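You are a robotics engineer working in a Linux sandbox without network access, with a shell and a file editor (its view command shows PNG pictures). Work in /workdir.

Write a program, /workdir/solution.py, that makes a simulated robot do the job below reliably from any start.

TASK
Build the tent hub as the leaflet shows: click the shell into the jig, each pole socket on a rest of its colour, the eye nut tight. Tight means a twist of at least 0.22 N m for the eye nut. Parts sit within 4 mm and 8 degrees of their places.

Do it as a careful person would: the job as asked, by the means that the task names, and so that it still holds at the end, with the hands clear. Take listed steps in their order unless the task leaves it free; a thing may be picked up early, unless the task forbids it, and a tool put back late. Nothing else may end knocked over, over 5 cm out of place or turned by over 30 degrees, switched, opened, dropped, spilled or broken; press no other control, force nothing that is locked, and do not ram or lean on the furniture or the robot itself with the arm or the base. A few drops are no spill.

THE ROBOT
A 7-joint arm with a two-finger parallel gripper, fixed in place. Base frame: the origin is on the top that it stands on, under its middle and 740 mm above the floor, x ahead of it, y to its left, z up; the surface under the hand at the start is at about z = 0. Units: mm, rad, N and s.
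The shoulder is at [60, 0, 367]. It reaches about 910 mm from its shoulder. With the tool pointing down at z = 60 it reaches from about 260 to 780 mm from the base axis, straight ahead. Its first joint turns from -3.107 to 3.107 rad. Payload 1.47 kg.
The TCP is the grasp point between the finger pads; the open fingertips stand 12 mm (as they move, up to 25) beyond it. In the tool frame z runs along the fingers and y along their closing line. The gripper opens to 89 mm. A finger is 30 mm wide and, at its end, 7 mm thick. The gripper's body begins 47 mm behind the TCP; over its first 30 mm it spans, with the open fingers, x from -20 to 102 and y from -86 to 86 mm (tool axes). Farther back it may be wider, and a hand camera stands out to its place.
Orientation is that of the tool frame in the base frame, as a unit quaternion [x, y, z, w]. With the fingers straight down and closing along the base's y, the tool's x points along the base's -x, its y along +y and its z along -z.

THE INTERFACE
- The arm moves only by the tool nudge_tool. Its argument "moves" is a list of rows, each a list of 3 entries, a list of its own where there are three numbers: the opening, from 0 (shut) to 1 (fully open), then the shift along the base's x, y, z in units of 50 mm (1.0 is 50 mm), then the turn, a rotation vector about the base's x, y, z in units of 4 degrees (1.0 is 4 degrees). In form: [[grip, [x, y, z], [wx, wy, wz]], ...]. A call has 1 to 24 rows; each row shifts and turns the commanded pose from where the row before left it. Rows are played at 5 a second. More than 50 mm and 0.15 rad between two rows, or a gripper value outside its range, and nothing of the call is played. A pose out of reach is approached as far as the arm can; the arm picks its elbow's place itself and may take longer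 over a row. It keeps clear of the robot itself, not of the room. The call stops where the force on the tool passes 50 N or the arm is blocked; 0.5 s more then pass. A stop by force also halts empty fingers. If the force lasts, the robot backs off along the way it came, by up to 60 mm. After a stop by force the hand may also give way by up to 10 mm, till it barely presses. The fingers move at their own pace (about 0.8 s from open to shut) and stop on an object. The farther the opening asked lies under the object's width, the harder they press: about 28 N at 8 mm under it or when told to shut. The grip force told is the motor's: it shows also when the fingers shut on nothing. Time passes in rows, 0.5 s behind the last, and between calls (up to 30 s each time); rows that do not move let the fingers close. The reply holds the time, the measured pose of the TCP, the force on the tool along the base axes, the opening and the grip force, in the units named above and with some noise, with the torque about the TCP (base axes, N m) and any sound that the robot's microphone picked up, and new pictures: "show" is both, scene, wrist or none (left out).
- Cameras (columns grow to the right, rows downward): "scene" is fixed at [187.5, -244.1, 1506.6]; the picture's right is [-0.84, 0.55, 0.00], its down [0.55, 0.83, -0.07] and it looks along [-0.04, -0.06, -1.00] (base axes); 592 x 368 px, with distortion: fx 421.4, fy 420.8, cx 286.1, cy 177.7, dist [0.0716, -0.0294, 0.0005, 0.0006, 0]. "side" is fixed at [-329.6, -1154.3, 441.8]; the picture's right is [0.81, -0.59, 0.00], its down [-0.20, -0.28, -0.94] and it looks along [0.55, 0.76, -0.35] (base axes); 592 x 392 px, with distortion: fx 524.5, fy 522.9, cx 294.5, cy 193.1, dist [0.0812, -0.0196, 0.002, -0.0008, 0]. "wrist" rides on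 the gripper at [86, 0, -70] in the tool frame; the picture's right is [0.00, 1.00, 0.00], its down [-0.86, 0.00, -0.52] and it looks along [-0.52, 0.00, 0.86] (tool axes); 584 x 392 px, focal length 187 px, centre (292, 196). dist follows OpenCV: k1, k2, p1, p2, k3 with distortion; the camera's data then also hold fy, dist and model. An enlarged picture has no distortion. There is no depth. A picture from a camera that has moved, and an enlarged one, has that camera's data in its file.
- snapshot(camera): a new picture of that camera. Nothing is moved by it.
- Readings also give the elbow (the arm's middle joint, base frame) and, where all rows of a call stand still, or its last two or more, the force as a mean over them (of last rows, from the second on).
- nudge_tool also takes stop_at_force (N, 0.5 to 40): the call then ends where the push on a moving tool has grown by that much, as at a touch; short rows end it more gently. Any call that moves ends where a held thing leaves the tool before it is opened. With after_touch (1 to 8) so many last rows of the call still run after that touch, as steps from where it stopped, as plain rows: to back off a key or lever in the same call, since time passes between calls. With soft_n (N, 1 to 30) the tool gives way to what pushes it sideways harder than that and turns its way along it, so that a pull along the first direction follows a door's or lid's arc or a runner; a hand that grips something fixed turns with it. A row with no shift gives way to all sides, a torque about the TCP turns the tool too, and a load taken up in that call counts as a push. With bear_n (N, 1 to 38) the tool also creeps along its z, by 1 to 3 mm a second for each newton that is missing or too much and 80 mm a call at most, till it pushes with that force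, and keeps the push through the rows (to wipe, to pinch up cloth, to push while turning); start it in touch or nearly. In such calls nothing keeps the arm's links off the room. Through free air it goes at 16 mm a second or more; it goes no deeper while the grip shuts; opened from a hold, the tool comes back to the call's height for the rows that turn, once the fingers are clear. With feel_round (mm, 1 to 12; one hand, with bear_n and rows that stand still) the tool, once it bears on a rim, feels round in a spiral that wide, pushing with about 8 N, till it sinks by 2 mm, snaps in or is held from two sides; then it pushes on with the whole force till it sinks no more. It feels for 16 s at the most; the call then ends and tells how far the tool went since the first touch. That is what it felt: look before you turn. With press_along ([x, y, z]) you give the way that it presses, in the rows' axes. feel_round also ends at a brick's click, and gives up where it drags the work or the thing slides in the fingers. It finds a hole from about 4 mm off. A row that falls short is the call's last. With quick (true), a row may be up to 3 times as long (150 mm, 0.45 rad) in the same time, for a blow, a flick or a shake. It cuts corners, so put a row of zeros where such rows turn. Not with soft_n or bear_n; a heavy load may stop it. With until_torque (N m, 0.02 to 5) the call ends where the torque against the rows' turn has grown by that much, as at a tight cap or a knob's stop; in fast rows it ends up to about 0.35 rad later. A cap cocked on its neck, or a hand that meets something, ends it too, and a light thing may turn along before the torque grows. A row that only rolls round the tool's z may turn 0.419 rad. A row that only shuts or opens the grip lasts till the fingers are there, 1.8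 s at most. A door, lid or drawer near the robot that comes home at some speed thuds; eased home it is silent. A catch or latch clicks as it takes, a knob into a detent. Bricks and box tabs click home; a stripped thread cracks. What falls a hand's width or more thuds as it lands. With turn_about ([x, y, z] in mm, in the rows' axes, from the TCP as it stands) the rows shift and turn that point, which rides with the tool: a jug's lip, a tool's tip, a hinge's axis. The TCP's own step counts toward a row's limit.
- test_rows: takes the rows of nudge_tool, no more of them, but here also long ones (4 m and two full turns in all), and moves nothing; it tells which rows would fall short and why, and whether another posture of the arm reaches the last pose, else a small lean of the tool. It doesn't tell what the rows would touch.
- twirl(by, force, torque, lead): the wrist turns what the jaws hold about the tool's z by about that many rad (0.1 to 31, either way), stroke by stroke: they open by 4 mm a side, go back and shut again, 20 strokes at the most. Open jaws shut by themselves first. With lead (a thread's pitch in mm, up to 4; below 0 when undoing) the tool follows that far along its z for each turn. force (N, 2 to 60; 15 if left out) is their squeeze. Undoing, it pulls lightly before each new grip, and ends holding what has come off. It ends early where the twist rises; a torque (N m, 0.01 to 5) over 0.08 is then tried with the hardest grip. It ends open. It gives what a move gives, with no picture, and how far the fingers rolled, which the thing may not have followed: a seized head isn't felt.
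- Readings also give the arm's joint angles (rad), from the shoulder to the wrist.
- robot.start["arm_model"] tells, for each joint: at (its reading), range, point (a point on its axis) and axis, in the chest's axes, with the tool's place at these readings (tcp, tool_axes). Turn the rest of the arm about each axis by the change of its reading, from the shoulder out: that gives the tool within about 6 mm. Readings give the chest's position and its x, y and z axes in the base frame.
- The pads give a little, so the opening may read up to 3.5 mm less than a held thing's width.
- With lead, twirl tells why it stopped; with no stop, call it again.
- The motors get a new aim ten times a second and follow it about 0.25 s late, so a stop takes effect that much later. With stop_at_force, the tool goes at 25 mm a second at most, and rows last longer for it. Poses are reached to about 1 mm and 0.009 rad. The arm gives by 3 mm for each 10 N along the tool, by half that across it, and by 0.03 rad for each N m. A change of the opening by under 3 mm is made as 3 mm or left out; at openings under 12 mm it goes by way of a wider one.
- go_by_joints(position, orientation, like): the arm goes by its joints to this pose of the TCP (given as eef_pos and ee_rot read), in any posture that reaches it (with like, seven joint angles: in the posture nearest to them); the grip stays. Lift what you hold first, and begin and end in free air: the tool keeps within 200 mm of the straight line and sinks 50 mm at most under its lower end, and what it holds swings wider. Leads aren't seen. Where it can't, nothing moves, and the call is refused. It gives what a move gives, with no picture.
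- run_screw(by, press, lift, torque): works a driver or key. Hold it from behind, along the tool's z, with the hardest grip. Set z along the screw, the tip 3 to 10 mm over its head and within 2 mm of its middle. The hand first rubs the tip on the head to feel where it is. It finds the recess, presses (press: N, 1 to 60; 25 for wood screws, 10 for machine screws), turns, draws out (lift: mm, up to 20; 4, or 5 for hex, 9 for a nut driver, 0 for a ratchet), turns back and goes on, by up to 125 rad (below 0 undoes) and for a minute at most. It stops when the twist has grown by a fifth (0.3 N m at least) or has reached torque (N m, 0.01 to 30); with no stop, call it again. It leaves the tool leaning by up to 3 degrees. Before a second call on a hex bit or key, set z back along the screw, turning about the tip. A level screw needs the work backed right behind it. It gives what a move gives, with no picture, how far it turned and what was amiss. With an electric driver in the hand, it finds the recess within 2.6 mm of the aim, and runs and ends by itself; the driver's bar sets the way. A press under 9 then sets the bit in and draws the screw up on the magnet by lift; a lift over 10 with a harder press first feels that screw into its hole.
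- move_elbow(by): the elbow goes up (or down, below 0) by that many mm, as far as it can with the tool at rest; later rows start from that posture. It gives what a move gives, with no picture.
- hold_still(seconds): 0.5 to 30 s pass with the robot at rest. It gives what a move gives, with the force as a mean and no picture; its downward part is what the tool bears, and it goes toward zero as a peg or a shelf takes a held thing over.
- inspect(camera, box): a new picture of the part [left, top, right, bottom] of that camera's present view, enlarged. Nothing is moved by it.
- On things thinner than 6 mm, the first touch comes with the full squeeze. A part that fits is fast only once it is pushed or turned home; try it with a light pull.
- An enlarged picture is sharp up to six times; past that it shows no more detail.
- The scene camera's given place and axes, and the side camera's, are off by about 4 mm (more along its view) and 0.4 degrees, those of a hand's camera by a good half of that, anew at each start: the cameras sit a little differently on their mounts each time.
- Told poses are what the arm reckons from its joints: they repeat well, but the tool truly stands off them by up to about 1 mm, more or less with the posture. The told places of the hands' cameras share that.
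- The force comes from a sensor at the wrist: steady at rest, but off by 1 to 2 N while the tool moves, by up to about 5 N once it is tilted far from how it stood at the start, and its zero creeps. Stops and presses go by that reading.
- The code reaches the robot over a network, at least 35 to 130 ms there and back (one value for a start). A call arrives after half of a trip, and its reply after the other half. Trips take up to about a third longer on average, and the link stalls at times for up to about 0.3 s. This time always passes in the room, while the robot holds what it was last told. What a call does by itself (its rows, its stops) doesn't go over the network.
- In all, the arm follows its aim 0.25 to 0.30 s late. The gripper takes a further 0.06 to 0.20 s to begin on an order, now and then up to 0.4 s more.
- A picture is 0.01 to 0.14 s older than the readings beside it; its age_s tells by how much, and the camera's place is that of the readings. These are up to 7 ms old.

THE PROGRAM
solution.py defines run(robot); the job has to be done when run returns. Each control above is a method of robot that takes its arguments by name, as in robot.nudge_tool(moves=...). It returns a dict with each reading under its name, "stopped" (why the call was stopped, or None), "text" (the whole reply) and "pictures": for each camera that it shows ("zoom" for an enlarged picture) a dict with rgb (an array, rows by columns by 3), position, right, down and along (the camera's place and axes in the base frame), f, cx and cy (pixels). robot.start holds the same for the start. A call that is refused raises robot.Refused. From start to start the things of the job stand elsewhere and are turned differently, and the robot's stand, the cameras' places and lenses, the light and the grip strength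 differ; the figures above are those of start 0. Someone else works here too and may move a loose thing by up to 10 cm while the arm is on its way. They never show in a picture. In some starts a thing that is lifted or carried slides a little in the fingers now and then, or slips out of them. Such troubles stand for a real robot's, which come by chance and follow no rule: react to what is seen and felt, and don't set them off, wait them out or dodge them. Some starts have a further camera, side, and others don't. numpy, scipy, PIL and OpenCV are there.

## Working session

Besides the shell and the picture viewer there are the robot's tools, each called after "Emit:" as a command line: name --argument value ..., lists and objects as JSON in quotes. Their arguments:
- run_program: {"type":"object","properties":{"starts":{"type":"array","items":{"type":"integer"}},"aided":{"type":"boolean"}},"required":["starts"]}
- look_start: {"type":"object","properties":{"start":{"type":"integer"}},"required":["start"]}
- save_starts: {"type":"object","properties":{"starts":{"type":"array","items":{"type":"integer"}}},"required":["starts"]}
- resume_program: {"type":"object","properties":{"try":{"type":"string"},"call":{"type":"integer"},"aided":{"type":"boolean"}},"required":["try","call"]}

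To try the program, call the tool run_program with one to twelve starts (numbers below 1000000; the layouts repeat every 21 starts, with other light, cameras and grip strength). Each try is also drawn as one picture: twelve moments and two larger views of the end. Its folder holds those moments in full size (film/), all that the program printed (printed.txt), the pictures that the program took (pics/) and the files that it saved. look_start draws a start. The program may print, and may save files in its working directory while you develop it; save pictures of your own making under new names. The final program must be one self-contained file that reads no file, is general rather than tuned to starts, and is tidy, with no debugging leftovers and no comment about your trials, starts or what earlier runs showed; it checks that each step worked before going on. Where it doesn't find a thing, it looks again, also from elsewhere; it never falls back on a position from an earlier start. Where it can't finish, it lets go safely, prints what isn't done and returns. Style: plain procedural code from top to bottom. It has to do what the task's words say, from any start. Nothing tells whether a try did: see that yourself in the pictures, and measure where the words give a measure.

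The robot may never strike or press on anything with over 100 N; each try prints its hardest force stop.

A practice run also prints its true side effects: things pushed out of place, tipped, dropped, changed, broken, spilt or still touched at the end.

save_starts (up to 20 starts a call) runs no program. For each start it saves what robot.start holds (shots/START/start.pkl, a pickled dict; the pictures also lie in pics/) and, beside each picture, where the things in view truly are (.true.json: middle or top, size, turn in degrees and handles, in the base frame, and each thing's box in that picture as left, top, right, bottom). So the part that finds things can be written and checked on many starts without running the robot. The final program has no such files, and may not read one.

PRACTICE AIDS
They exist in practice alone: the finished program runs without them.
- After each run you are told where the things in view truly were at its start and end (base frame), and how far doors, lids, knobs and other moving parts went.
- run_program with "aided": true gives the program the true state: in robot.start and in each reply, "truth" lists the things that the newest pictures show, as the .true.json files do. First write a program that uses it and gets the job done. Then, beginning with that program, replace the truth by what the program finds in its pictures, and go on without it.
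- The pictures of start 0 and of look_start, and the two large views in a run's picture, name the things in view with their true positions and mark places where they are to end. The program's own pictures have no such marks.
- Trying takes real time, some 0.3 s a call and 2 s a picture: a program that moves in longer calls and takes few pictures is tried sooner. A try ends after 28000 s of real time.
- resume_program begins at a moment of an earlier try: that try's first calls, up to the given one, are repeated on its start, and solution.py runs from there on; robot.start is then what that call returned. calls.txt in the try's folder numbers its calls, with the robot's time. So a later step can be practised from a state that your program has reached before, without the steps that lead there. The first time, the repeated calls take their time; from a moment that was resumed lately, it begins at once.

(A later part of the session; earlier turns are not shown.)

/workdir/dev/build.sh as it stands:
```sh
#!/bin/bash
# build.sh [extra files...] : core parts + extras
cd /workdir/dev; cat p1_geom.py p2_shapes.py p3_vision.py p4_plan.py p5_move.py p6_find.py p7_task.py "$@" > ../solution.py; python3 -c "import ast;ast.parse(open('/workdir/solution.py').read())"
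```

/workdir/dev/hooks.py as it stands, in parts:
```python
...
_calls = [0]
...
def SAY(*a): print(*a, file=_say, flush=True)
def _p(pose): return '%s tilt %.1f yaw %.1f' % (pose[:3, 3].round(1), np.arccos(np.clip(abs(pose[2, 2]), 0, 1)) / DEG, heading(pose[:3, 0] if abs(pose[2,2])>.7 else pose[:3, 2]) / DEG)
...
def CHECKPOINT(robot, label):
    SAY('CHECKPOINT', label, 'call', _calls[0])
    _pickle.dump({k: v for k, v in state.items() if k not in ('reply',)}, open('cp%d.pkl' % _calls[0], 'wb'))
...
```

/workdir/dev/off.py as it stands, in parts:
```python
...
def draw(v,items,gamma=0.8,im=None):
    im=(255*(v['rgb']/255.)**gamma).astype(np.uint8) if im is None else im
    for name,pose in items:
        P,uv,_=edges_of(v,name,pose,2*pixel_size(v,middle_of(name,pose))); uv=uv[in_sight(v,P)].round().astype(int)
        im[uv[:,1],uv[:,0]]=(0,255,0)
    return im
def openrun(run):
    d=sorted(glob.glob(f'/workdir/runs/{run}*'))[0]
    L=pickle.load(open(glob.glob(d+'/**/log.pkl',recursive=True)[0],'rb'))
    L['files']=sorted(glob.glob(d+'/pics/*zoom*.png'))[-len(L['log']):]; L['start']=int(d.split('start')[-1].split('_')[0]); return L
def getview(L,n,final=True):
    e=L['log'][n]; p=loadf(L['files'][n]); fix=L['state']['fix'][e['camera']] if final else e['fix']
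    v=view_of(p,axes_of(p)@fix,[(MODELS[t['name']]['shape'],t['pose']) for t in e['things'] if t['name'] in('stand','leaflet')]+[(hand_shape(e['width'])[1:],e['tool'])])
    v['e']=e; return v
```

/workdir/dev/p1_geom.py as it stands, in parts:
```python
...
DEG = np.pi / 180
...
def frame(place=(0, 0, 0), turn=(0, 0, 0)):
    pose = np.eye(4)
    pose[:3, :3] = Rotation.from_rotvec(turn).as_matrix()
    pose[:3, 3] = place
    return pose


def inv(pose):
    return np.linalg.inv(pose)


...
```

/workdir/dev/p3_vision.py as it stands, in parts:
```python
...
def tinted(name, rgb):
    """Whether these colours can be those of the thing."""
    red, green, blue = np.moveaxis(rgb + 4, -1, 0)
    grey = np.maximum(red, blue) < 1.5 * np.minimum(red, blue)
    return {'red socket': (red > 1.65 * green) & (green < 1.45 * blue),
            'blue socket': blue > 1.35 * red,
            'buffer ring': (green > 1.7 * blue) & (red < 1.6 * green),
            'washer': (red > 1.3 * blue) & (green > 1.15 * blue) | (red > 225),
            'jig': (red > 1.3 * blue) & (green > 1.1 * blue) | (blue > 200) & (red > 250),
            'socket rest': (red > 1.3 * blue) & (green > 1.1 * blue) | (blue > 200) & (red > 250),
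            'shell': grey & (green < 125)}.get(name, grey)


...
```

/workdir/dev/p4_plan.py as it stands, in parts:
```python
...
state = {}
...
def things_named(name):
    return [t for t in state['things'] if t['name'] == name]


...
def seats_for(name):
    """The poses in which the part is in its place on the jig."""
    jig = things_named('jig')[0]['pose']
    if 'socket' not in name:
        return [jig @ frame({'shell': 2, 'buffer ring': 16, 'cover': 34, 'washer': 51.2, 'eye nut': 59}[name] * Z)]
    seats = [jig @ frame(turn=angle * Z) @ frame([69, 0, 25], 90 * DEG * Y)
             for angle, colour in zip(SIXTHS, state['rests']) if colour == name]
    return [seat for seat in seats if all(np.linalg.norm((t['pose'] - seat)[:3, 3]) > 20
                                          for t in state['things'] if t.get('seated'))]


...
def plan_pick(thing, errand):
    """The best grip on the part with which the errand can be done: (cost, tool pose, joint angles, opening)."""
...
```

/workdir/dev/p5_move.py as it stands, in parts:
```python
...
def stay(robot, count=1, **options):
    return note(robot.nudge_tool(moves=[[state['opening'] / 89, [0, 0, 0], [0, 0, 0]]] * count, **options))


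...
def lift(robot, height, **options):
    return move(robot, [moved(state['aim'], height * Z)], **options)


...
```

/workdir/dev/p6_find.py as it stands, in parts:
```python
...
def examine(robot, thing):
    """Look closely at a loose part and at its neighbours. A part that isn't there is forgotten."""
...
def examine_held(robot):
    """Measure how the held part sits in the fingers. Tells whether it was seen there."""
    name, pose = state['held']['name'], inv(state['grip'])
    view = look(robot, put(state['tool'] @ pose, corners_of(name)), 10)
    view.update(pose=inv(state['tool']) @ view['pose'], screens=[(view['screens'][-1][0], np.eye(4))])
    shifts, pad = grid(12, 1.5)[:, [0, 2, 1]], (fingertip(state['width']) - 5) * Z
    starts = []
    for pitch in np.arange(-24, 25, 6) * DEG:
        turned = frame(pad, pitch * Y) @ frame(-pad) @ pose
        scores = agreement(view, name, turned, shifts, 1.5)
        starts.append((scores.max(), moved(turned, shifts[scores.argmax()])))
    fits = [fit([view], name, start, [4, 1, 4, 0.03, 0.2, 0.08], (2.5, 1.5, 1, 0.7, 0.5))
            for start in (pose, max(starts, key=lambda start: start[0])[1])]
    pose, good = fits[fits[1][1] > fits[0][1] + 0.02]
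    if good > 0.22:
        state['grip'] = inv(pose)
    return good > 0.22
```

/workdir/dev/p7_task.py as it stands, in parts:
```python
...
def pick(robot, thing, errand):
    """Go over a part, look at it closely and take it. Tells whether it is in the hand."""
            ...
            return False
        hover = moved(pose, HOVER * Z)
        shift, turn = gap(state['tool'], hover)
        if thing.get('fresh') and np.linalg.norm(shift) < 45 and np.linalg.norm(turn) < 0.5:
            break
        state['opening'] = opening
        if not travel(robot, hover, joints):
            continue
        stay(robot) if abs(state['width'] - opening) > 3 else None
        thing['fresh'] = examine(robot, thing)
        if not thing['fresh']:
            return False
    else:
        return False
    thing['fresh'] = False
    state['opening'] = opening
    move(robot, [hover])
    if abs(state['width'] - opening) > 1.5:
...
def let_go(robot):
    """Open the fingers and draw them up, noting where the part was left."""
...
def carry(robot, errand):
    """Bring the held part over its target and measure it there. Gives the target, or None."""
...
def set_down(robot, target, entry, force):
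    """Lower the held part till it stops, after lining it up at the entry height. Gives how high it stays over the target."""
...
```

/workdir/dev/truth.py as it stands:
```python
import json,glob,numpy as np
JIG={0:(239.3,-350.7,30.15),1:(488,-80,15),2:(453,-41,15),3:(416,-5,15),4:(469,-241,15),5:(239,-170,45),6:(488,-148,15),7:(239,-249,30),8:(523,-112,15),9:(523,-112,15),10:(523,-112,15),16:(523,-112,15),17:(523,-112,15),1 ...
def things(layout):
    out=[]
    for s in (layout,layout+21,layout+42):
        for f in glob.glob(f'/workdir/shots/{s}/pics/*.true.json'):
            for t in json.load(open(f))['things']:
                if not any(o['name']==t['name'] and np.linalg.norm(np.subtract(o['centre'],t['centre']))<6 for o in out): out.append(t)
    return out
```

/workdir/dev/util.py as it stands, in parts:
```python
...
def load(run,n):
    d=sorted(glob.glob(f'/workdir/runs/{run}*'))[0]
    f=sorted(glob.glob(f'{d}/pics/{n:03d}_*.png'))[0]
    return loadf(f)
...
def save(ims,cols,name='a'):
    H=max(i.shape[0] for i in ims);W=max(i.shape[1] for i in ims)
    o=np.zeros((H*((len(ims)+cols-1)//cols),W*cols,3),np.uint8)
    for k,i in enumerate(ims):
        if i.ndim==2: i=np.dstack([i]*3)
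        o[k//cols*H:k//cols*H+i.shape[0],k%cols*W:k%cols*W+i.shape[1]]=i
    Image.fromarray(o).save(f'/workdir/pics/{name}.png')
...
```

```bash
cd /workdir; cat dev/hooks.py dev/x2.py dev/off.py dev/util.py; cat runs/011_start1/trace.txt | head -100
```

```text
# ---- development hooks
import pickle as _pickle, time as _time, re as _re
_LOG = []
_calls = [0]
_truth = {}
_say = open('trace.txt', 'w')
def SAY(*a): print(*a, file=_say, flush=True)
def _p(pose): return '%s tilt %.1f yaw %.1f' % (pose[:3, 3].round(1), np.arccos(np.clip(abs(pose[2, 2]), 0, 1)) / DEG, heading(pose[:3, 0] if abs(pose[2,2])>.7 else pose[:3, 2]) / DEG)
_NAMES = {'hub shell': 'shell', 'hub cover': 'cover', 'thick washer': 'washer', 'red pole socket': 'red socket', 'blue pole socket': 'blue socket'}
def TRUTH():
    for t in state['things']: SAY('   thing', t['name'], _p(t['pose']), t.get('mark', ''))
def CHECKPOINT(robot, label):
    SAY('CHECKPOINT', label, 'call', _calls[0])
    _pickle.dump({k: v for k, v in state.items() if k not in ('reply',)}, open('cp%d.pkl' % _calls[0], 'wb'))
class _Robot:
    def __init__(self, robot): self.r = robot; self.start = robot.start; self.Refused = robot.Refused
    def __getattr__(self, name):
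        def call(**kw):
            _calls[0] += 1
            try: r = getattr(self.r, name)(**kw)
            except self.r.Refused as e:
                SAY(_calls[0], name, 'REFUSED', e); raise
            if 'eef_pos' in r:
                extra = [l for l in r['text'].split('\n') if not _re.match(r"time_s|eef_pos|ee_rot|contact_f|torque:|gripper_w|grasp_f|joint|elbow|chest|stopped in|truth", l)]
                opts = {k: (np.round(v, 2) if np.ndim(v) else round(v, 2)) for k, v in kw.items() if k not in ('moves', 'position', 'orientation', 'like')}
                SAY(_calls[0], name[:5], len(kw.get('moves', [])) or '', opts or '', 't%.0f' % r['time_s'], np.array(r['eef_pos']), 'F', r['contact_force'], 'T', r['torque'][2], 'w', r['gripper_width'], r['grasp_force'],
                    np.round(r['joint angles'], 2) if name == 'go_by_joints' else '', (r['stopped'] or '')[:60], ' | '.join(extra)[:300])
            for t in r.get('truth', []) if isinstance(r.get('truth'), list) else []:
                _truth.setdefault('all', {})[(t['name'], tuple(t['centre']))] = t
            if 'truth' in r: _truth['last'] = r['truth']
            return r
        return call
_take = take
def take(robot, camera, centre, zoom):
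    v = _take(robot, camera, centre, zoom)
    _LOG.append(dict(camera=camera, call=_calls[0], tool=state['tool'].copy(), width=state['width'], pose=v['pose'].copy(), fix=state['fix'][camera].copy(),
                     f=v['f'], centre=v['centre'], joints=state['joints'], things=[dict(name=t['name'], pose=t['pose'].copy(), seated=t.get('seated')) for t in state['things']],
                     held=state['held'] and state['held']['name'], grip=state.get('grip'), truth=_truth.get('last')))
    SAY(_calls[0], 'picture', len(_LOG) - 1, camera, 'zoom %.1f' % zoom)
    return v
def _wrap(name, before=None, after=None):
    f = globals()[name]
    def g(*a, **k):
        t0 = _time.process_time(); b = before(*a, **k) if before else None
        r = f(*a, **k)
        s = after(r, b, *a, **k) if after else ''
        if s is not None: SAY('  >', name, s, '(%.1fs)' % (_time.process_time() - t0))
        return r
    globals()[name] = g
_wrap('refit', None, lambda r, b, view, thing, reach: '%s q %.2f %s moved %s' % (thing['name'], r[1], _p(r[0]), (r[0] - thing['pose'])[:3, 3].round(1)))
_wrap('examine_held', lambda robot: inv(state['grip']), lambda r, b, robot: '%s %s %s change %s turn %s q %.2f' % (state['held']['name'], r, inv(state['grip'])[:3, 3].round(1), gap(b, inv(state['grip']))[0].round(1), (gap(b, inv(state['grip']))[1] / DEG).round(1), _lastq[0]))
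_wrap('plan_pick', None, lambda r, b, thing, errand: '%s %s cost %.1f %s op %s' % (thing['name'], errand, r[0], r[1] is not None and _p(r[1]), r[3]))
_wrap('route', None, lambda r, b, *a: 'NONE' if r is None else None)
_wrap('survey', None, lambda r, b, robot: 'missing %s' % missing())
_wrap('learn_room', None, lambda r, b, robot: 'jig %s fix %s %s' % (_p(jig_pose()), state['fix']['wrist'][:3, 3].round(1), state['rests']))
_lastq = [0]
_quality = quality
def quality(*a):
    _lastq[0] = _quality(*a); return _lastq[0]
_run = run
def run(robot):
    np.set_printoptions(precision=2, suppress=True, linewidth=200, legacy='1.25')
    try:
        _run(_Robot(robot))
    finally:
        _pickle.dump(dict(log=_LOG, state={k: v for k, v in state.items() if k not in ('cameras', 'reply')}), open('log.pkl', 'wb'))

def run(robot):
    begin(robot)
    learn_room(robot); print(state['rests'])
    survey(robot); TRUTH()
    thing=things_named('shell')[0]
    for i in range(3):
        if not pick(robot,thing,'seat'): continue
        examine_held(robot)
        target=carry(robot,'seat')
        if target is not None: break
        print('lost'); return
    look(robot,put(jig_pose(),corners_of('jig')),10)
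    CHECKPOINT(robot,'shell over')
    for f in (5,):
        print('left',set_down(robot,target,14,f))
    for f in (10,20,30):
        lift(robot,-6-.3*f,step=1,stop_at_force=f); print('left',state['tool'][2,3]-(target@state['grip'])[2,3])
    let_go(robot); examine(robot,thing)
import sys,time,pickle,json,glob; sys.path.insert(0,'/workdir/dev')
from util import load,loadf,save
from truth import things as true_things, JIG
for f in ('p1_geom','p2_shapes','p3_vision','p4_plan','p5_move','tr'): exec(compile(open(f'/workdir/dev/{f}.py').read(),f,'exec'))
np.set_printoptions(precision=2, suppress=True, linewidth=200)
def draw(v,items,gamma=0.8,im=None):
    im=(255*(v['rgb']/255.)**gamma).astype(np.uint8) if im is None else im
    for name,pose in items:
        P,uv,_=edges_of(v,name,pose,2*pixel_size(v,middle_of(name,pose))); uv=uv[in_sight(v,P)].round().astype(int)
        im[uv[:,1],uv[:,0]]=(0,255,0)
    return im
def openrun(run):
    d=sorted(glob.glob(f'/workdir/runs/{run}*'))[0]
    L=pickle.load(open(glob.glob(d+'/**/log.pkl',recursive=True)[0],'rb'))
    L['files']=sorted(glob.glob(d+'/pics/*zoom*.png'))[-len(L['log']):]; L['start']=int(d.split('start')[-1].split('_')[0]); return L
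def getview(L,n,final=True):
    e=L['log'][n]; p=loadf(L['files'][n]); fix=L['state']['fix'][e['camera']] if final else e['fix']
    v=view_of(p,axes_of(p)@fix,[(MODELS[t['name']]['shape'],t['pose']) for t in e['things'] if t['name'] in('stand','leaflet')]+[(hand_shape(e['width'])[1:],e['tool'])])
    v['e']=e; return v
import json,glob,numpy as np,cv2
from PIL import Image
def load(run,n):
    d=sorted(glob.glob(f'/workdir/runs/{run}*'))[0]
    f=sorted(glob.glob(f'{d}/pics/{n:03d}_*.png'))[0]
    return loadf(f)
def loadf(f):
    c=json.load(open(f[:-4]+'.json'))
    c={k:(np.array(v) if isinstance(v,list) else v) for k,v in c.items()}
    c['rgb']=np.array(Image.open(f).convert('RGB'))
    return c
def proj(c,P):
    d=np.asarray(P,float)-c['position']; z=d@c['along']
    return np.stack([c['cx']+c['f']*(d@c['right'])/z,c['cy']+c['f']*(d@c['down'])/z],-1)
def rect(c,O,ex,ey,half,s,grid=10,gamma=1):
    hx,hy=half if np.ndim(half) else (half,half)
    a=np.arange(-hx*s,hx*s+1)/s; b=-np.arange(-hy*s,hy*s+1)/s
    P=np.array(O,float)+a[None,:,None]*np.array(ex,float)+b[:,None,None]*np.array(ey,float)
    uv=(proj(c,P)-0.5).astype(np.float32)
    im=cv2.remap(c['rgb'],uv[...,0],uv[...,1],cv2.INTER_CUBIC)
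    im=(255*(im/255.)**gamma).astype(np.uint8)
    if grid:
        o=im.copy()
        for g in range(-int(hx)//grid*grid,int(hx)+1,grid):
            x=int((g+hx)*s); cv2.line(o,(x,0),(x,im.shape[0]),(0,255,0),1); cv2.putText(im,str(g),(x+1,10),0,0.35,(255,0,255))
        for g in range(-int(hy)//grid*grid,int(hy)+1,grid):
            y=int((hy-g)*s); cv2.line(o,(0,y),(im.shape[1],y),(0,255,0),1); cv2.putText(im,str(g),(0,y-1),0,0.35,(255,0,255))
        im=cv2.addWeighted(im,0.75,o,0.25,0)
    return im
def save(ims,cols,name='a'):
    H=max(i.shape[0] for i in ims);W=max(i.shape[1] for i in ims)
    o=np.zeros((H*((len(ims)+cols-1)//cols),W*cols,3),np.uint8)
    for k,i in enumerate(ims):
        if i.ndim==2: i=np.dstack([i]*3)
        o[k//cols*H:k//cols*H+i.shape[0],k%cols*W:k%cols*W+i.shape[1]]=i
    Image.fromarray(o).save(f'/workdir/pics/{name}.png')
def tri(obs):
    A=np.zeros((3,3));b=np.zeros(3)
    for c,(u,v) in obs:
        d=c['along']+c['right']*(u-c['cx'])/c['f']+c['down']*(v-c['cy'])/c['f']; d/=np.linalg.norm(d)
        M=np.eye(3)-np.outer(d,d);A+=M;b+=M@c['position']
    return np.linalg.solve(A,b)
def back(c,u,v,z):
    d=c['along']+c['right']*(u-c['cx'])/c['f']+c['down']*(v-c['cy'])/c['f']
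    return c['position']+d*(z-c['position'][2])/d[2]
1 nudge 2  t1 [433.9 176.4 379.8] F [0.1, 0.2, -0.2] T 0.0 w 88.8 0.1   
2 picture 0 scene zoom 1.0
3 picture 1 wrist zoom 1.0
4 go_by   t12 [488.3 -80.2 380. ] F [0.1, 0.1, -0.2] T 0.0 w 88.8 0.1 [-0.17 -0.14 -0.02  2.05  0.    1.24 -2.7 ]  
5 go_by   t16 [488.6 -79.6 380.3] F [0.4, 0.1, 0.4] T -0.01 w 88.8 0.1 [-0.2  -0.37  0.01  2.36  0.    0.84  0.  ]  
6 picture 2 scene zoom 1.0
7 picture 3 wrist zoom 1.0
8 go_by   t24 [488.4 -80.  149.7] F [0.2, 0.1, 0.1] T 0.0 w 88.8 0.0 [-0.19  0.13  0.    2.64 -0.02  0.07  0.01]  
9 picture 4 wrist zoom 1.7
10 go_by   t27 [488.7 -79.8 130.2] F [0.5, -0.2, 0.3] T 0.0 w 88.8 0.1 [-0.14  0.26 -0.04  2.38  0.02  0.51  1.64]  
11 picture 5 wrist zoom 1.4
12 go_by   t32 [488.2 -79.6 130.1] F [0.2, -0.1, -0.1] T 0.0 w 88.8 0.1 [-0.23  0.25  0.04  2.38 -0.02  0.51 -1.64]  
13 picture 6 wrist zoom 1.4
14 go_by   t35 [488.4 -80.   89.8] F [0.3, 0.1, 0.2] T 0.0 w 88.8 0.0 [-0.18  0.37 -0.01  2.37  0.01  0.4  -0.  ]  
15 picture 7 wrist zoom 1.2
  > learn_room jig [487.9 -78.8   0. ] tilt 0.0 yaw 15.2 fix [ 1.7 -0.2  1.1] ['blue socket', 'blue socket', 'blue socket', 'red socket', 'red socket', 'blue socket'] (20.3s)
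16 go_by   t42 [488.  -78.8 380.3] F [0.2, -0.1, 0.0] T 0.0 w 88.8 0.1 [-0.16 -0.17 -0.02  2.08 -0.    1.2   0.  ]  
17 picture 8 wrist zoom 1.0
18 picture 9 wrist zoom 2.1
19 picture 10 wrist zoom 2.1
20 picture 11 wrist zoom 2.1
21 go_by   t66 [487.9 -78.5 380.5] F [0.3, -0.2, 0.0] T -0.01 w 88.8 0.0 [-0.16 -0.42 -0.02  2.43 -0.01  0.75  0.01]  
22 picture 12 wrist zoom 1.0
23 picture 13 wrist zoom 2.1
24 picture 14 wrist zoom 2.1
25 picture 15 wrist zoom 2.1
26 go_by   t81 [487.9 -79.1 380.1] F [-0.1, 0.3, -0.1] T 0.02 w 88.8 0.2 [-0.16  0.12 -0.02  1.71  0.    1.62  0.  ]  
27 picture 16 wrist zoom 1.0
28 picture 17 wrist zoom 2.1
29 picture 18 wrist zoom 2.1
30 picture 19 wrist zoom 2.1
31 go_by   t94 [488.1 -78.3 380. ] F [0.1, 0.3, 0.1] T 0.01 w 88.8 0.0 [-0.16  0.12 -0.02  1.71  0.    1.62  0.  ]  
32 picture 20 scene zoom 2.7
  > survey missing [] (48.1s)
   thing stand [0. 0. 0.] tilt 0.0 yaw 0.0 
   thing leaflet [631.6  35.6   0.1] tilt 0.2 yaw -44.0 
   thing jig [487.9 -78.8   0. ] tilt 0.0 yaw 15.2 
   thing shell [ 376.8 -264.1   -0. ] tilt 0.1 yaw 43.8 
   thing red socket [466.4  83.8   8.9] tilt 89.9 yaw 23.2 
   thing cover [ 696.4 -178.4    0. ] tilt 0.3 yaw 0.0 
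   thing eye nut [ 698.6 -344.9   15. ] tilt 76.1 yaw 172.3 
   thing washer [ 831.8 -226.2   -0. ] tilt 0.0 yaw -0.2 
   thing buffer ring [ 621.4 -497.4   -0.1] tilt 0.4 yaw 0.0 
   thing socket rest [281.5 119.3  -0. ] tilt 0.0 yaw 135.4 0.5606702680116451
   thing blue socket [ 315.  -131.4    9. ] tilt 90.0 yaw 89.8 
   thing blue socket [267.3 -66.7   9. ] tilt 89.9 yaw 170.5 
   thing red socket [235.9 158.4  17. ] tilt 89.9 yaw 47.9 
   thing blue socket [287.1 153.4  17. ] tilt 89.9 yaw -133.4 
   thing blue socket [129.8 284.6   9. ] tilt 89.7 yaw 5.8 
  > plan_pick shell seat cost 1.8 [ 376.8 -264.1   58.2] tilt 0.0 yaw -46.2 op 25.8 (0.4s)
33 go_by   t98 [ 376.4 -264.8  115.9] F [0.3, -0.2, 0.0] T 0.0 w 88.8 0.0 [-0.67  0.24 -0.03  2.46  0.02  0.44  0.09]  
34 nudge 1  t100 [ 376.8 -264.   115.7] F [0.4, -0.1, 0.1] T 0.0 w 26.1 0.0   mean force: [0.59, -0.06, 0.19]
35 picture 21 wrist zoom 2.2
  > refit shell q 0.56 [ 376.9 -265.2   -0. ] tilt 0.1 yaw 43.9 moved [ 0. -1. -0.] (0.8s)
  > plan_pick shell seat cost 1.8 [ 376.9 -265.1   58.2] tilt 0.0 yaw -56.1 op 25.8 (0.4s)
36 nudge 2  t102 [ 376.9 -264.8  115.7] F [0.4, 0.2, -0.1] T 0.0 w 26.1 0.0   
37 nudge 4 {'stop_at_force': 6} t104 [ 376.9 -265.1   78. ] F [0.5, 0.0, 0.2] T 0.01 w 26.1 0.0   
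38 nudge 7 {'stop_at_force': 5} t106 [ 377.1 -264.6   58.9] F [0.2, 0.1, 0.2] T 0.0 w 26.1 0.0   
39 nudge 1  t108 [ 377.1 -264.6   58.9] F [0.4, 0.0, 0.3] T 0.0 w 13.9 27.7   mean force: [0.32, 0.05, 0.19]
40 nudge 4  t109 [ 376.6 -265.    94. ] F [0.4, 0.2, -1.4] T 0.0 w 13.9 28.1   
41 picture 22 wrist zoom 2.5
```

```bash
cd /workdir; sed -i 's/pose, good = fits\[fits\[1\]\[1\] > fits\[0\]\[1\] + 0.02\]/pose, good = fits[1] if fits[1][1] > fits[0][1] + 0.02 else fits[0]/' dev/p6_find.py; dev/build.sh x2.py hooks.py; cat runs/011_start1/calls.txt | tail -5; ls runs/011_start1; cat dev/truth.py; cat dev/t_plan.py; cat /tmp/tp.sh
```

```text
37 104.4 s nudge_tool
38 106.5 s nudge_tool
39 107.7 s nudge_tool
40 109.3 s nudge_tool
41 109.5 s inspect
calls.txt
film
film.png
log.pkl
pics
printed.txt
solution.py
trace.txt
import json,glob,numpy as np
JIG={0:(239.3,-350.7,30.15),1:(488,-80,15),2:(453,-41,15),3:(416,-5,15),4:(469,-241,15),5:(239,-170,45),6:(488,-148,15),7:(239,-249,30),8:(523,-112,15),9:(523,-112,15),10:(523,-112,15),16:(523,-112,15),17:(523,-112,15),11:(452,-43,15),14:(452,-43,15),12:(451,-111,15),13:(451,288,0),15:(286,-251,30),18:(300,290,0),19:(384,-41,15)}
def things(layout):
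    out=[]
    for s in (layout,layout+21,layout+42):
        for f in glob.glob(f'/workdir/shots/{s}/pics/*.true.json'):
            for t in json.load(open(f))['things']:
                if not any(o['name']==t['name'] and np.linalg.norm(np.subtract(o['centre'],t['centre']))<6 for o in out): out.append(t)
    return out
import sys,time,pickle; sys.path.insert(0,'/workdir/dev')
from truth import *
for f in ('p1_geom','p2_shapes','p3_vision','p4_plan'): exec(compile(open(f'/workdir/dev/{f}.py').read(),f,'exec'))
exec(open('/workdir/dev/tr.py').read())
def setup(L):
    s=pickle.load(open(f'/workdir/shots/{L}/start.pkl','rb'))
    state.update(arm=s['arm_model'],chest=frame(s['chest position']),refused=[],held=None,width=60)
    state['things']=[dict(name='jig',pose=frame([*JIG[L][:2],0],JIG[L][2]*DEG*Z))]+[from_truth(t) for t in things(L)]+[dict(name='stand',pose=np.eye(4))]
    lf=things_named('leaflet')[0]['pose']; jig=state['things'][0]['pose']
    d=[(jig[:3,:3]@around(a))@lf[:3,1] for a in SIXTHS]; o=np.argsort(d)
    state['rests']=['red socket' if i in o[:2] else 'blue socket' for i in range(6)]
    state['table']=[t['pose'][:3,3] for t in state['things'] if t['name'] in GRIPS]
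def desc(p,j): return 'tilt %2.0f roll %3.0f j %s'%(np.degrees(np.arccos(-p[2,2])),np.degrees(np.arcsin(p[2,1])),np.array2string(j,precision=2,suppress_small=True))
def go(goal,j,load):
    r=route(goal,j,load)
    if r is None: print('      NO ROUTE')
    else:
        if len(r[1])>2 or r[2][0][2,3]>200: print('      route legs %d h %.0f'%(len(r[1]),r[2][0][2,3]),'held' if state['held'] else '')
    state.update(tool=goal,joints=j)
if __name__=='__main__':
  for L in map(int,sys.argv[1:]):
    setup(L); print('LAYOUT',L)
    p=state['things'][0]['pose'][:3,3]; a=heading(p-SHOULDER); state['tool']=frame(p+200*Z,a*Z)@frame(turn=np.pi*X); state['joints']=postures(state['tool'][None])[0][0]
    for name in ['shell','buffer ring','red socket','blue socket','cover','washer','eye nut']:
        for attempt in range(12):
            left=[t for t in things_named(name) if not t.get('seated')]
            if not left: break
            t0=time.time()
            for errand in ('stand' if name=='eye nut' else 'seat','shift'):
                plan,t=min(((plan_pick(t,errand),t) for t in left),key=lambda x:x[0][0])
                if plan[0]<(14 if errand!='shift' and not t.get('shifted') else 1e9): break
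            cost,pose,j,op=plan
            if pose is None:
                p=plan_push(t)
                if p is None: print('  ',name,'NONE',t['pose'][:3,3].round()); break
                d=(p[2]-p[0])[:3,3]; print('  %-11s push'%name,t['pose'][:3,3].round(),unit(d).round(2),'z %.0f'%p[0][2,3],desc(p[0],p[1])); t['pose']=moved(t['pose'],50*unit(d)); continue
            grip=inv(t['pose'])@pose; ch=set_down_choices(name,grip,targets_for(t,errand))[0]
            print('  %-11s %s r=%3.0f c %4.1f op %2.0f'%(name,errand,radius(pose[:3,3]),cost,op-GRIPS[name][0]),desc(pose,j),'| tilt %.0f cost %.1f  %.1fs'%(np.degrees(np.arccos(-(ch[1]@grip)[2,2])),ch[0],time.time()-t0))
            state['held']=None; state['width']=op; go(moved(pose,55*Z),j,np.zeros((1,3))); state['held']=t; state['tool']=moved(pose,35*Z); state['width']=GRIPS[name][0]
            go(moved(ch[1]@grip,50*Z),ch[2],put(inv(grip),corners_of(name)))
            t['pose']=ch[1].copy(); state['held']=None
            if name=='buffer ring' and errand=='seat': t['pose'][2,3]=16
            if errand!='shift': t['seated']=True
            else: t['shifted']=True
cd /workdir; export OMP_NUM_THREADS=1 OPENBLAS_NUM_THREADS=1
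(python3 dev/t_plan.py 0 1 2 3 4 5 6 7 8 9 > /tmp/a.txt 2>&1 &  python3 dev/t_plan.py 10 11 12 13 14 15 16 17 18 19 > /tmp/b.txt 2>&1; wait); cat /tmp/a.txt /tmp/b.txt | awk '/LAYOUT|NONE|ROUTE|route|shift|stand|push|rror|File/ || ($0 ~ /op .. tilt (3[0-9]|[4-9][0-9])/)' | cut -c1-150
```

Emit:
run_program --starts '[1]' --aided true

```text
start 1: the program ran to its end; ended at 132 s after 54 calls; force stops 0; side effects: none; picture: runs/012_start1/film.png
truly, at the start (base frame, mm): buffer ring middle [621.0, -496.0, 9.0], turned -28.0 degrees; blue pole socket middle [130.0, 288.0, 9.0], turned 5.0 degrees; blue pole socket middle [316.0, -130.0, 9.0], turned 90.0 degrees; blue pole socket middle [288.0, 154.0, 17.0], turned -135.0 degrees; blue pole socket middle [267.0, -65.0, 9.0], turned 170.0 degrees; red pole socket middle [238.0, 160.0, 17.0], turned 45.0 degrees; red pole socket middle [468.0, 85.0, 9.0], turned 23.0 degrees; hub cover middle [697.0, -178.0, 9.0], turned -77.0 degrees; thick washer middle [836.0, -228.0, 4.0], turned -169.0 degrees; hub shell middle [376.0, -263.0, 33.0], turned -16.0 degrees; eye nut middle [672.0, -342.0, 9.0], turned -102.0 degrees; socket rest middle [283.0, 120.0, 9.0], turned -45.0 degrees; leaflet middle [699.0, 105.0, 133.0], turned -44.0 degrees
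truly, at the end (base frame, mm): buffer ring middle [621.0, -496.0, 9.0], turned -28.0 degrees; blue pole socket middle [130.0, 288.0, 9.0], turned 5.0 degrees; blue pole socket middle [316.0, -130.0, 9.0], turned 90.0 degrees; blue pole socket middle [288.0, 154.0, 17.0], turned -135.0 degrees; blue pole socket middle [267.0, -65.0, 9.0], turned 170.0 degrees; red pole socket middle [238.0, 160.0, 17.0], turned 45.0 degrees; red pole socket middle [468.0, 85.0, 9.0], turned 23.0 degrees; hub cover middle [697.0, -178.0, 9.0], turned -77.0 degrees; thick washer middle [836.0, -228.0, 4.0], turned -169.0 degrees; hub shell middle [488.0, -78.0, 38.0], turned 15.0 degrees; eye nut middle [672.0, -342.0, 9.0], turned -102.0 degrees; leaflet middle [699.0, 105.0, 133.0], turned -44.0 degrees; socket rest middle [283.0, 120.0, 9.0], turned -45.0 degrees
['blue socket', 'blue socket', 'blue socket', 'red socket', 'red socket', 'blue socket']
left 3.377186755457572
left 3.377186755457572
left 3.2771867554575778
left -0.32281324454242366
```

```bash
cd /workdir; tail -n +60 runs/012_start1/trace.txt
```

```text
40 nudge 4  t111 [ 377.  -264.7   92.9] F [0.4, 0.0, -1.1] T 0.0 w 13.9 27.8   
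41 picture 22 wrist zoom 2.5
  > examine_held shell True [-0.2  0.8 59. ] change [-0.4  0.9  0.9] turn [ 0.3 -0.2  0.2] q 0.58 (0.2s)
42 go_by   t113 [488.5 -77.  119.1] F [0.2, -0.1, -1.1] T 0.0 w 13.9 27.8 [-0.16  0.28 -0.01  2.39 -0.01  0.47 -0.09]  
43 picture 23 wrist zoom 2.5
  > examine_held shell True [-0.6  0.8 58.9] change [-0.4  0.1 -0.1] turn [-0.1  0.3 -0. ] q 0.56 (0.2s)
44 picture 24 wrist zoom 1.5
CHECKPOINT shell over call 44
45 nudge 1  t114 [488.4 -77.6 118.9] F [0.6, -0.2, -1.1] T 0.0 w 13.9 28.0   
46 nudge 5 {'stop_at_force': 8} t117 [489.1 -78.1  75.1] F [0.4, 0.1, -0.9] T 0.0 w 13.9 28.3   
47 nudge 1  t118 [488.7 -77.9  74.8] F [0.3, 0.2, -0.9] T 0.0 w 13.9 27.8   
48 nudge 9 {'stop_at_force': 5} t120 [488.9 -77.7  64.3] F [0.9, -0.3, 0.9] T 0.0 w 13.9 28.4  stopped in row 9: the force on the tool changed by as much a 
49 nudge 9 {'stop_at_force': 10} t122 [488.9 -77.7  64.3] F [1.0, -0.5, 1.3] T 0.01 w 13.9 27.7  stopped in row 7: the force on the tool changed by as much a 
50 nudge 12 {'stop_at_force': 20} t125 [489.  -77.5  64.2] F [1.1, -0.7, 1.4] T -0.01 w 13.9 27.9  stopped in row 11: the force on the tool changed by as much  
51 nudge 15 {'stop_at_force': 30} t128 [490.1 -77.8  60.6] F [-6.8, 0.2, 26.5] T -0.01 w 13.9 27.9   heard: snap
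52 nudge 1  t130 [490.  -77.7  60.4] F [0.4, 0.0, 0.1] T 0.01 w 23.1 0.0   mean force: [0.53, -0.06, 0.23]
53 nudge 5  t132 [487.5 -76.7 106.7] F [0.3, 0.1, 0.1] T 0.0 w 23.1 0.1   
54 picture 25 wrist zoom 2.1
  > refit shell q 0.55 [488.9 -78.8   4.3] tilt 0.1 yaw 75.5 moved [-0.6  0.3  2.6] (0.7s)
```

View /workdir/runs/012_start1/film.png

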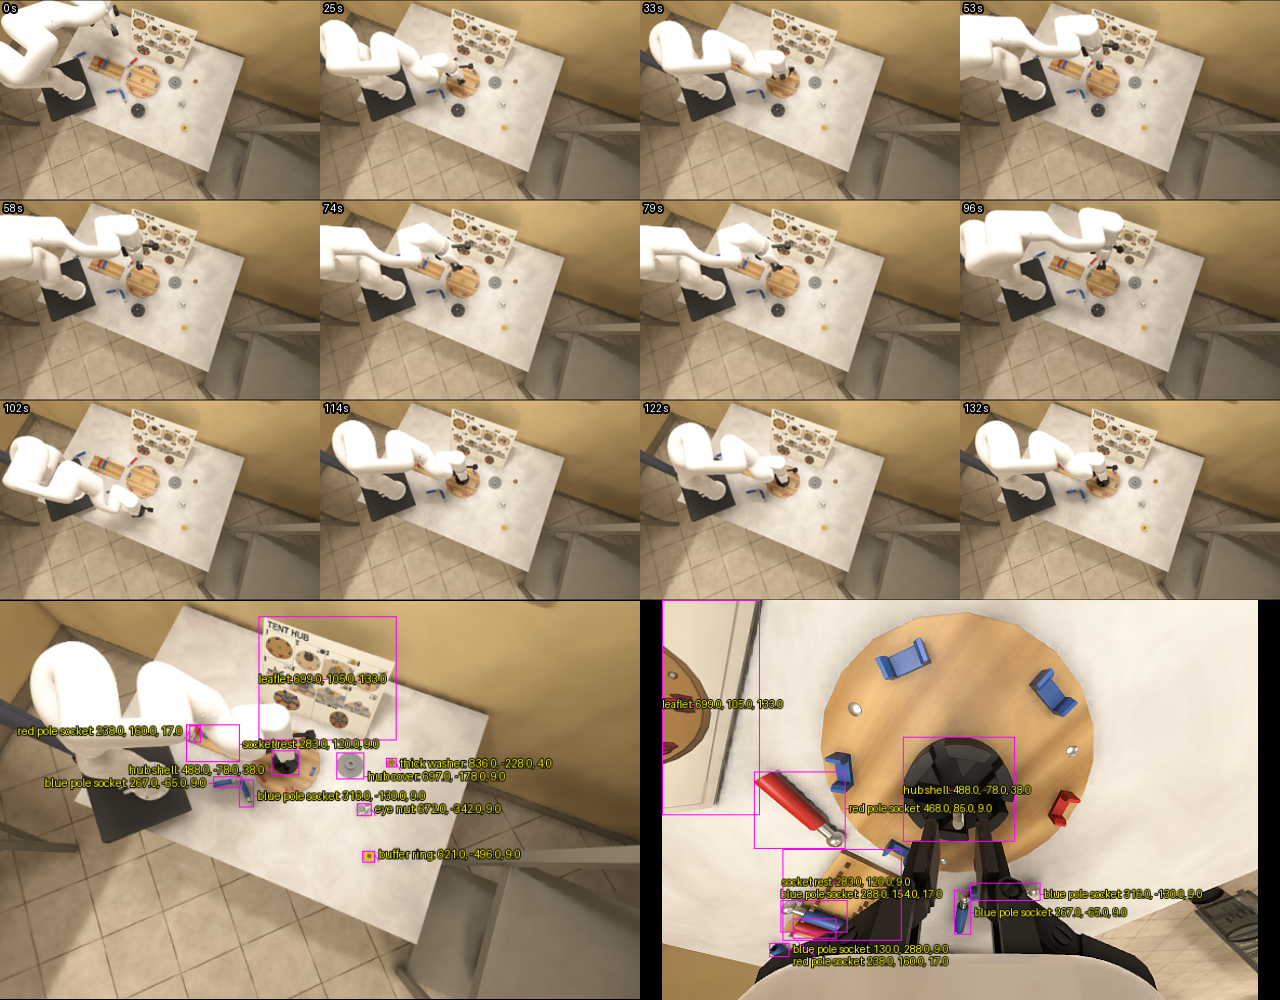

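```bash
cd /workdir; ls runs/012_start1; cat >> dev/hooks.py <<'EOF'
def RESUME(robot, path):
    state.clear(); state.update(_pickle.load(open(path, 'rb')))
    _calls[0] = int(_re.findall(r'cp(\d+)', path)[-1])
    stay(robot)
EOF
cat > dev/x3.py <<'EOF'

def run(robot):
    RESUME(robot,'/workdir/runs/012_start1/cp44.pkl')
    thing=state['held']
    target=carry(robot,'seat')
    print('left',set_down(robot,target,14,3))
    examine_held(robot)
    for i in range(16):
        lift(robot,-1)
    examine_held(robot)
    lift(robot,12,step=2)
    examine_held(robot)
    lift(robot,8,step=1,stop_at_force=5)
    examine_held(robot)
    let_go(robot); examine(robot,thing)
EOF
dev/build.sh x3.py hooks.py
```

```text
calls.txt
cp44.pkl
film
film.png
log.pkl
pics
printed.txt
solution.py
trace.txt
```

Emit:
resume_program --try "012_start1" --call 44 --aided true

```text
start 1: the program ran to its end; ended at 143 s after 31 calls; force stops 0; side effects: none; picture: runs/013_start1/film.png
truly, at the start (base frame, mm): buffer ring middle [621.0, -496.0, 9.0], turned -28.0 degrees; blue pole socket middle [130.0, 288.0, 9.0], turned 5.0 degrees; blue pole socket middle [316.0, -130.0, 9.0], turned 90.0 degrees; blue pole socket middle [288.0, 154.0, 17.0], turned -135.0 degrees; blue pole socket middle [267.0, -65.0, 9.0], turned 170.0 degrees; red pole socket middle [238.0, 160.0, 17.0], turned 45.0 degrees; red pole socket middle [468.0, 85.0, 9.0], turned 23.0 degrees; hub cover middle [697.0, -178.0, 9.0], turned -77.0 degrees; thick washer middle [836.0, -228.0, 4.0], turned -169.0 degrees; hub shell middle [376.0, -263.0, 33.0], turned -16.0 degrees; eye nut middle [672.0, -342.0, 9.0], turned -102.0 degrees; socket rest middle [283.0, 120.0, 9.0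], turned -45.0 degrees; leaflet middle [699.0, 105.0, 133.0], turned -44.0 degrees
truly, at the end (base frame, mm): buffer ring middle [621.0, -496.0, 9.0], turned -28.0 degrees; blue pole socket middle [130.0, 288.0, 9.0], turned 5.0 degrees; blue pole socket middle [316.0, -130.0, 9.0], turned 90.0 degrees; blue pole socket middle [288.0, 154.0, 17.0], turned -135.0 degrees; blue pole socket middle [267.0, -65.0, 9.0], turned 170.0 degrees; red pole socket middle [238.0, 160.0, 17.0], turned 45.0 degrees; red pole socket middle [468.0, 85.0, 9.0], turned 23.0 degrees; hub cover middle [697.0, -178.0, 9.0], turned -77.0 degrees; thick washer middle [836.0, -228.0, 4.0], turned -169.0 degrees; hub shell middle [488.0, -78.0, 38.0], turned 15.0 degrees; eye nut middle [672.0, -342.0, 9.0], turned -102.0 degrees; leaflet middle [699.0, 105.0, 133.0], turned -44.0 degrees; socket rest middle [283.0, 120.0, 9.0], turned -45.0 degrees
left 3.3175652743704873
```

```bash
cd /workdir; cat runs/013_start1/trace.txt; ls runs/013_start1/pics
```

```text
45 nudge 1  t114 [488.  -77.7 118.7] F [0.3, -0.2, -1.0] T 0.0 w 13.9 27.6   mean force: [0.22, -0.12, -1.06]
46 go_by   t116 [488.1 -77.5 118.4] F [0.3, -0.2, -0.8] T 0.0 w 13.9 27.4 [-0.17  0.28 -0.01  2.38 -0.01  0.48 -0.09]  
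47 picture 0 wrist zoom 2.5
  > examine_held shell True [-0.6  0.9 59.1] change [0.1 0.1 0.2] turn [-0.  -0.2 -0. ] q 0.56 (0.2s)
48 nudge 1  t117 [488.3 -77.8 119.1] F [0.4, -0.1, -0.9] T 0.0 w 13.9 27.6   
49 nudge 5 {'stop_at_force': 8} t119 [488.8 -77.8  75.2] F [0.1, 0.2, -0.9] T 0.01 w 13.9 27.8   
50 nudge 8 {'stop_at_force': 3} t121 [489.2 -77.4  64.4] F [0.6, 0.1, 0.8] T 0.01 w 13.9 28.2  stopped in row 8: the force on the tool changed by as much a 
51 picture 1 wrist zoom 2.5
  > examine_held shell False [-0.6  0.9 59.1] change [0. 0. 0.] turn [0. 0. 0.] q 0.00 (0.2s)
52 nudge 1  t123 [489.1 -77.3  64.4] F [1.7, -0.7, 2.0] T 0.0 w 13.9 27.9   
53 nudge 1  t123 [489.1 -77.3  64.3] F [1.7, -0.9, 4.9] T 0.01 w 13.9 27.8   
54 nudge 1  t124 [489.2 -77.3  64.3] F [0.7, -0.7, 7.5] T 0.0 w 13.9 27.8   
55 nudge 1  t125 [489.2 -77.3  64.2] F [-0.6, -0.4, 10.0] T 0.01 w 13.9 27.7   
56 nudge 1  t126 [489.3 -77.2  64.2] F [-0.2, -0.4, 9.7] T 0.01 w 13.9 28.1   
57 nudge 1  t127 [489.4 -77.3  64.2] F [-0.7, 0.7, 12.0] T 0.0 w 13.9 27.5   
58 nudge 1  t128 [489.6 -77.3  64.2] F [-2.1, -0.1, 14.4] T 0.02 w 13.9 28.3   
59 nudge 1  t129 [489.7 -77.6  64.2] F [-2.4, 1.1, 16.6] T 0.0 w 13.9 27.2   
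60 nudge 1  t130 [489.8 -77.7  64.1] F [-3.8, 1.3, 19.2] T 0.0 w 13.9 28.1   
61 nudge 1  t130 [490.  -77.8  64. ] F [-4.6, 1.5, 21.1] T -0.01 w 13.9 27.3   
62 nudge 1  t131 [489.5 -77.8  63. ] F [-5.2, -0.1, 22.1] T 0.0 w 13.9 27.9   heard: snap
63 nudge 1  t132 [489.5 -77.8  62.9] F [-6.8, 0.6, 24.5] T -0.01 w 13.9 27.9   
64 nudge 1  t133 [489.6 -77.7  62.2] F [-6.9, 0.7, 25.3] T -0.01 w 13.9 28.0   
65 nudge 1  t134 [490.1 -77.9  61.2] F [-7.0, 0.6, 26.2] T -0.02 w 13.9 27.7   
66 nudge 1  t135 [490.2 -77.9  60.7] F [-6.0, 1.3, 26.8] T -0.01 w 13.9 27.2   
67 nudge 1  t136 [490.1 -77.6  60.4] F [-6.0, 1.4, 27.3] T -0.02 w 13.9 27.5   
68 picture 2 wrist zoom 2.5
  > examine_held shell True [-0.6  0.9 58.9] change [-0.  -0.  -0.2] turn [ 0.2  0.9 -1.4] q 0.00 (0.2s)
69 nudge 6  t138 [490.1 -77.6  60.4] F [6.2, -0.8, -1.4] T -0.06 w 13.9 27.7   
70 picture 3 wrist zoom 2.5
  > examine_held shell True [-1.2  0.9 56.3] change [-0.6  0.  -2.6] turn [-0.1 -0.8  1.3] q 0.57 (0.2s)
71 nudge 8 {'stop_at_force': 5} t139 [490.  -77.6  60.4] F [4.0, -1.4, -0.2] T 0.0 w 13.9 27.9  stopped in row 3: the force on the tool changed by as much a 
72 picture 4 wrist zoom 2.5
  > examine_held shell False [-1.2  0.9 56.3] change [0. 0. 0.] turn [0. 0. 0.] q 0.00 (0.2s)
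73 nudge 1  t142 [489.9 -77.6  60.2] F [0.2, -0.1, 0.4] T 0.0 w 23.1 0.0   mean force: [0.54, -0.15, 0.46]
74 nudge 5  t143 [487.8 -77.4 117.9] F [0.3, -0.1, 0.0] T 0.0 w 23.1 0.0   
75 picture 5 wrist zoom 2.2
  > refit shell q 0.55 [488.7 -78.8   4.1] tilt 0.2 yaw 75.4 moved [-0.3 -0.1  0. ] (0.7s)
058_zoom.json
058_zoom.png
062_zoom.json
062_zoom.png
067_zoom.json
067_zoom.png
086_zoom.json
086_zoom.png
088_zoom.json
088_zoom.png
090_zoom.json
090_zoom.png
094_zoom.json
094_zoom.png
```

```bash
cd /workdir; cat > /tmp/v1.py <<'EOF'
import sys; sys.path.insert(0,'/workdir/dev')
from off import *
L=openrun('013'); ims=[]
for n in range(6):
    v=getview(L,n); e=v['e']
    items=[(e['held'],e['tool']@inv(e['grip']))] if e['held'] else [(t['name'],t['pose']) for t in L['state']['things'] if t['name']=='shell']
    ims.append(draw(v,items)); print(ims[-1].shape)
save([cv2.resize(i,None,fx=0.8,fy=0.8,interpolation=cv2.INTER_AREA) for i in ims],3)
EOF
python3 /tmp/v1.py
```

```text
(392, 584, 3)
(392, 584, 3)
(392, 584, 3)
(392, 584, 3)
(392, 584, 3)
(392, 584, 3)
```

View /workdir/pics/a.png

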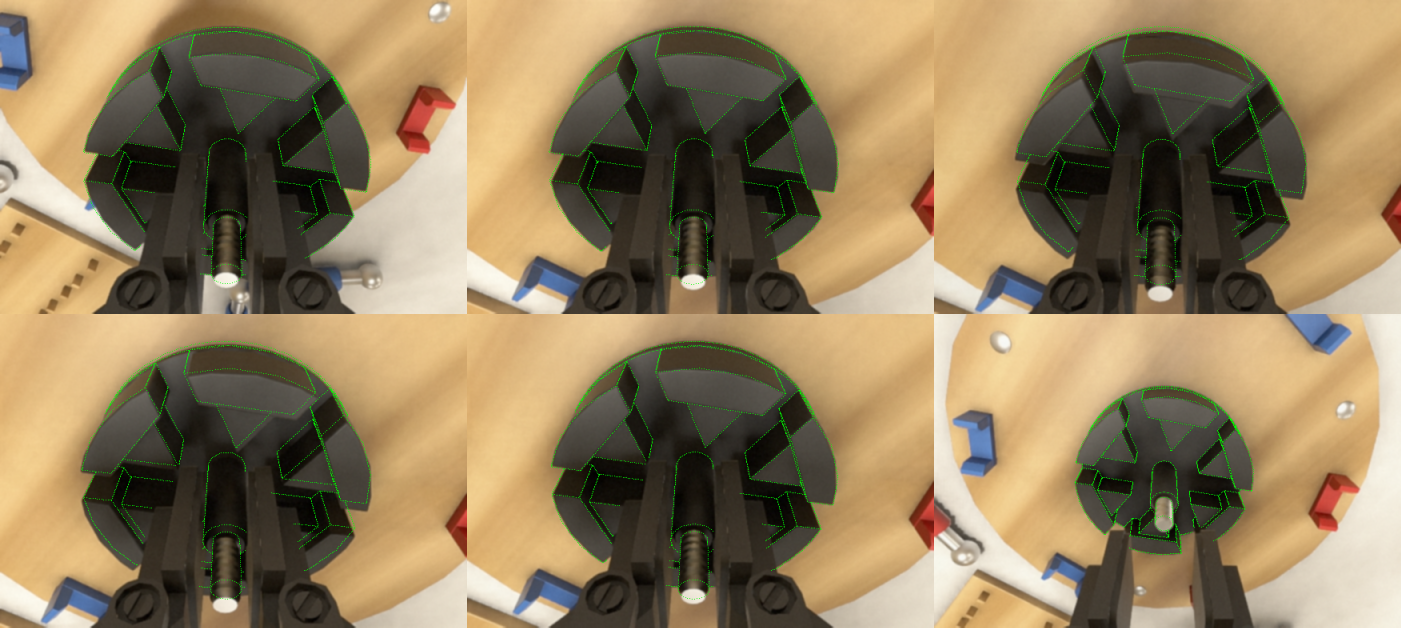

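```bash
cd /workdir; python3 - <<'EOF'
import re
p='dev/p3_vision.py'; s=open(p).read()
s=s.replace("'shell': grey & (green < 125)}","'shell': (np.abs(red - blue) < 0.4 * green + 14) & (green < 125)}")
open(p,'w').write(s)
p='dev/p4_plan.py'; s=open(p).read()
s=s.replace("{'shell': 2, 'buffer ring': 16, 'cover': 34, 'washer': 51.2, 'eye nut': 59}","{'shell': 4.2, 'buffer ring': 18.2, 'cover': 36.2, 'washer': 53.7, 'eye nut': 61.4}")
s=s.replace("frame([69, 0, 25], 90 * DEG * Y)","frame([69, 0, 26], 91.5 * DEG * Y)")
open(p,'w').write(s)
p='dev/p7_task.py'; s=open(p).read()
s=s.replace("        stay(robot) if abs(state['width'] - opening) > 3 else None\n","        if abs(state['width'] - opening) > 3:\n            stay(robot)\n")
open(p,'w').write(s)
EOF
cat > dev/x4.py <<'EOF'

ENTRY = {'shell': 14, 'buffer ring': 47, 'cover': 37, 'washer': 20, 'eye nut': 13, 'red socket': 22, 'blue socket': 22}
def do(robot,name):
    left=[t for t in things_named(name) if not t.get('seated')]
    thing=min(left,key=lambda t:plan_pick(t,'seat')[0])
    for i in range(2):
        if pick(robot,thing,'seat'): break
    else: raise RuntimeError('pick')
    examine_held(robot)
    target=carry(robot,'seat')
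    CHECKPOINT(robot,name+' over')
    left=set_down(robot,target,ENTRY[name],4); SAY('LEFT',name,left, 'part',_p(state['tool']@inv(state['grip'])))
    if name=='shell':
        lift(robot,-12,step=1,stop_at_force=30)
        lift(robot,state['tool'][2,3]-state['aim'][2,3])
        lift(robot,6,step=1,stop_at_force=5)
        examine_held(robot); SAY('part',_p(state['tool']@inv(state['grip'])))
    elif left>3 and 'socket' not in name:
        stay(robot,2,bear_n=8,feel_round=3)
        SAY('LEFT',name,state['tool'][2,3]-(target@state['grip'])[2,3], 'part',_p(state['tool']@inv(state['grip'])))
    let_go(robot); state['aim']=state['tool']
    if name=='buffer ring': thing['pose']=seats_for(name)[0]
    examine(robot,thing); thing['seated']=True
    SAY('TARGET',_p(target))
    CHECKPOINT(robot,name+' done')
def run(robot):
    RESUME(robot,'/workdir/runs/012_start1/cp44.pkl')
    thing=state['held']
    target=carry(robot,'seat')
    set_down(robot,target,14,4)
    lift(robot,-12,step=1,stop_at_force=30)
    lift(robot,state['tool'][2,3]-state['aim'][2,3])
    lift(robot,6,step=1,stop_at_force=5)
    examine_held(robot); SAY('part',_p(state['tool']@inv(state['grip'])))
    let_go(robot); examine(robot,thing); thing['seated']=True
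    CHECKPOINT(robot,'shell done')
    for name in ['buffer ring']+['red socket']*2+['blue socket']*4+['cover','washer']:
        do(robot,name)
EOF
dev/build.sh x4.py hooks.py
```

```text
(no output)
```

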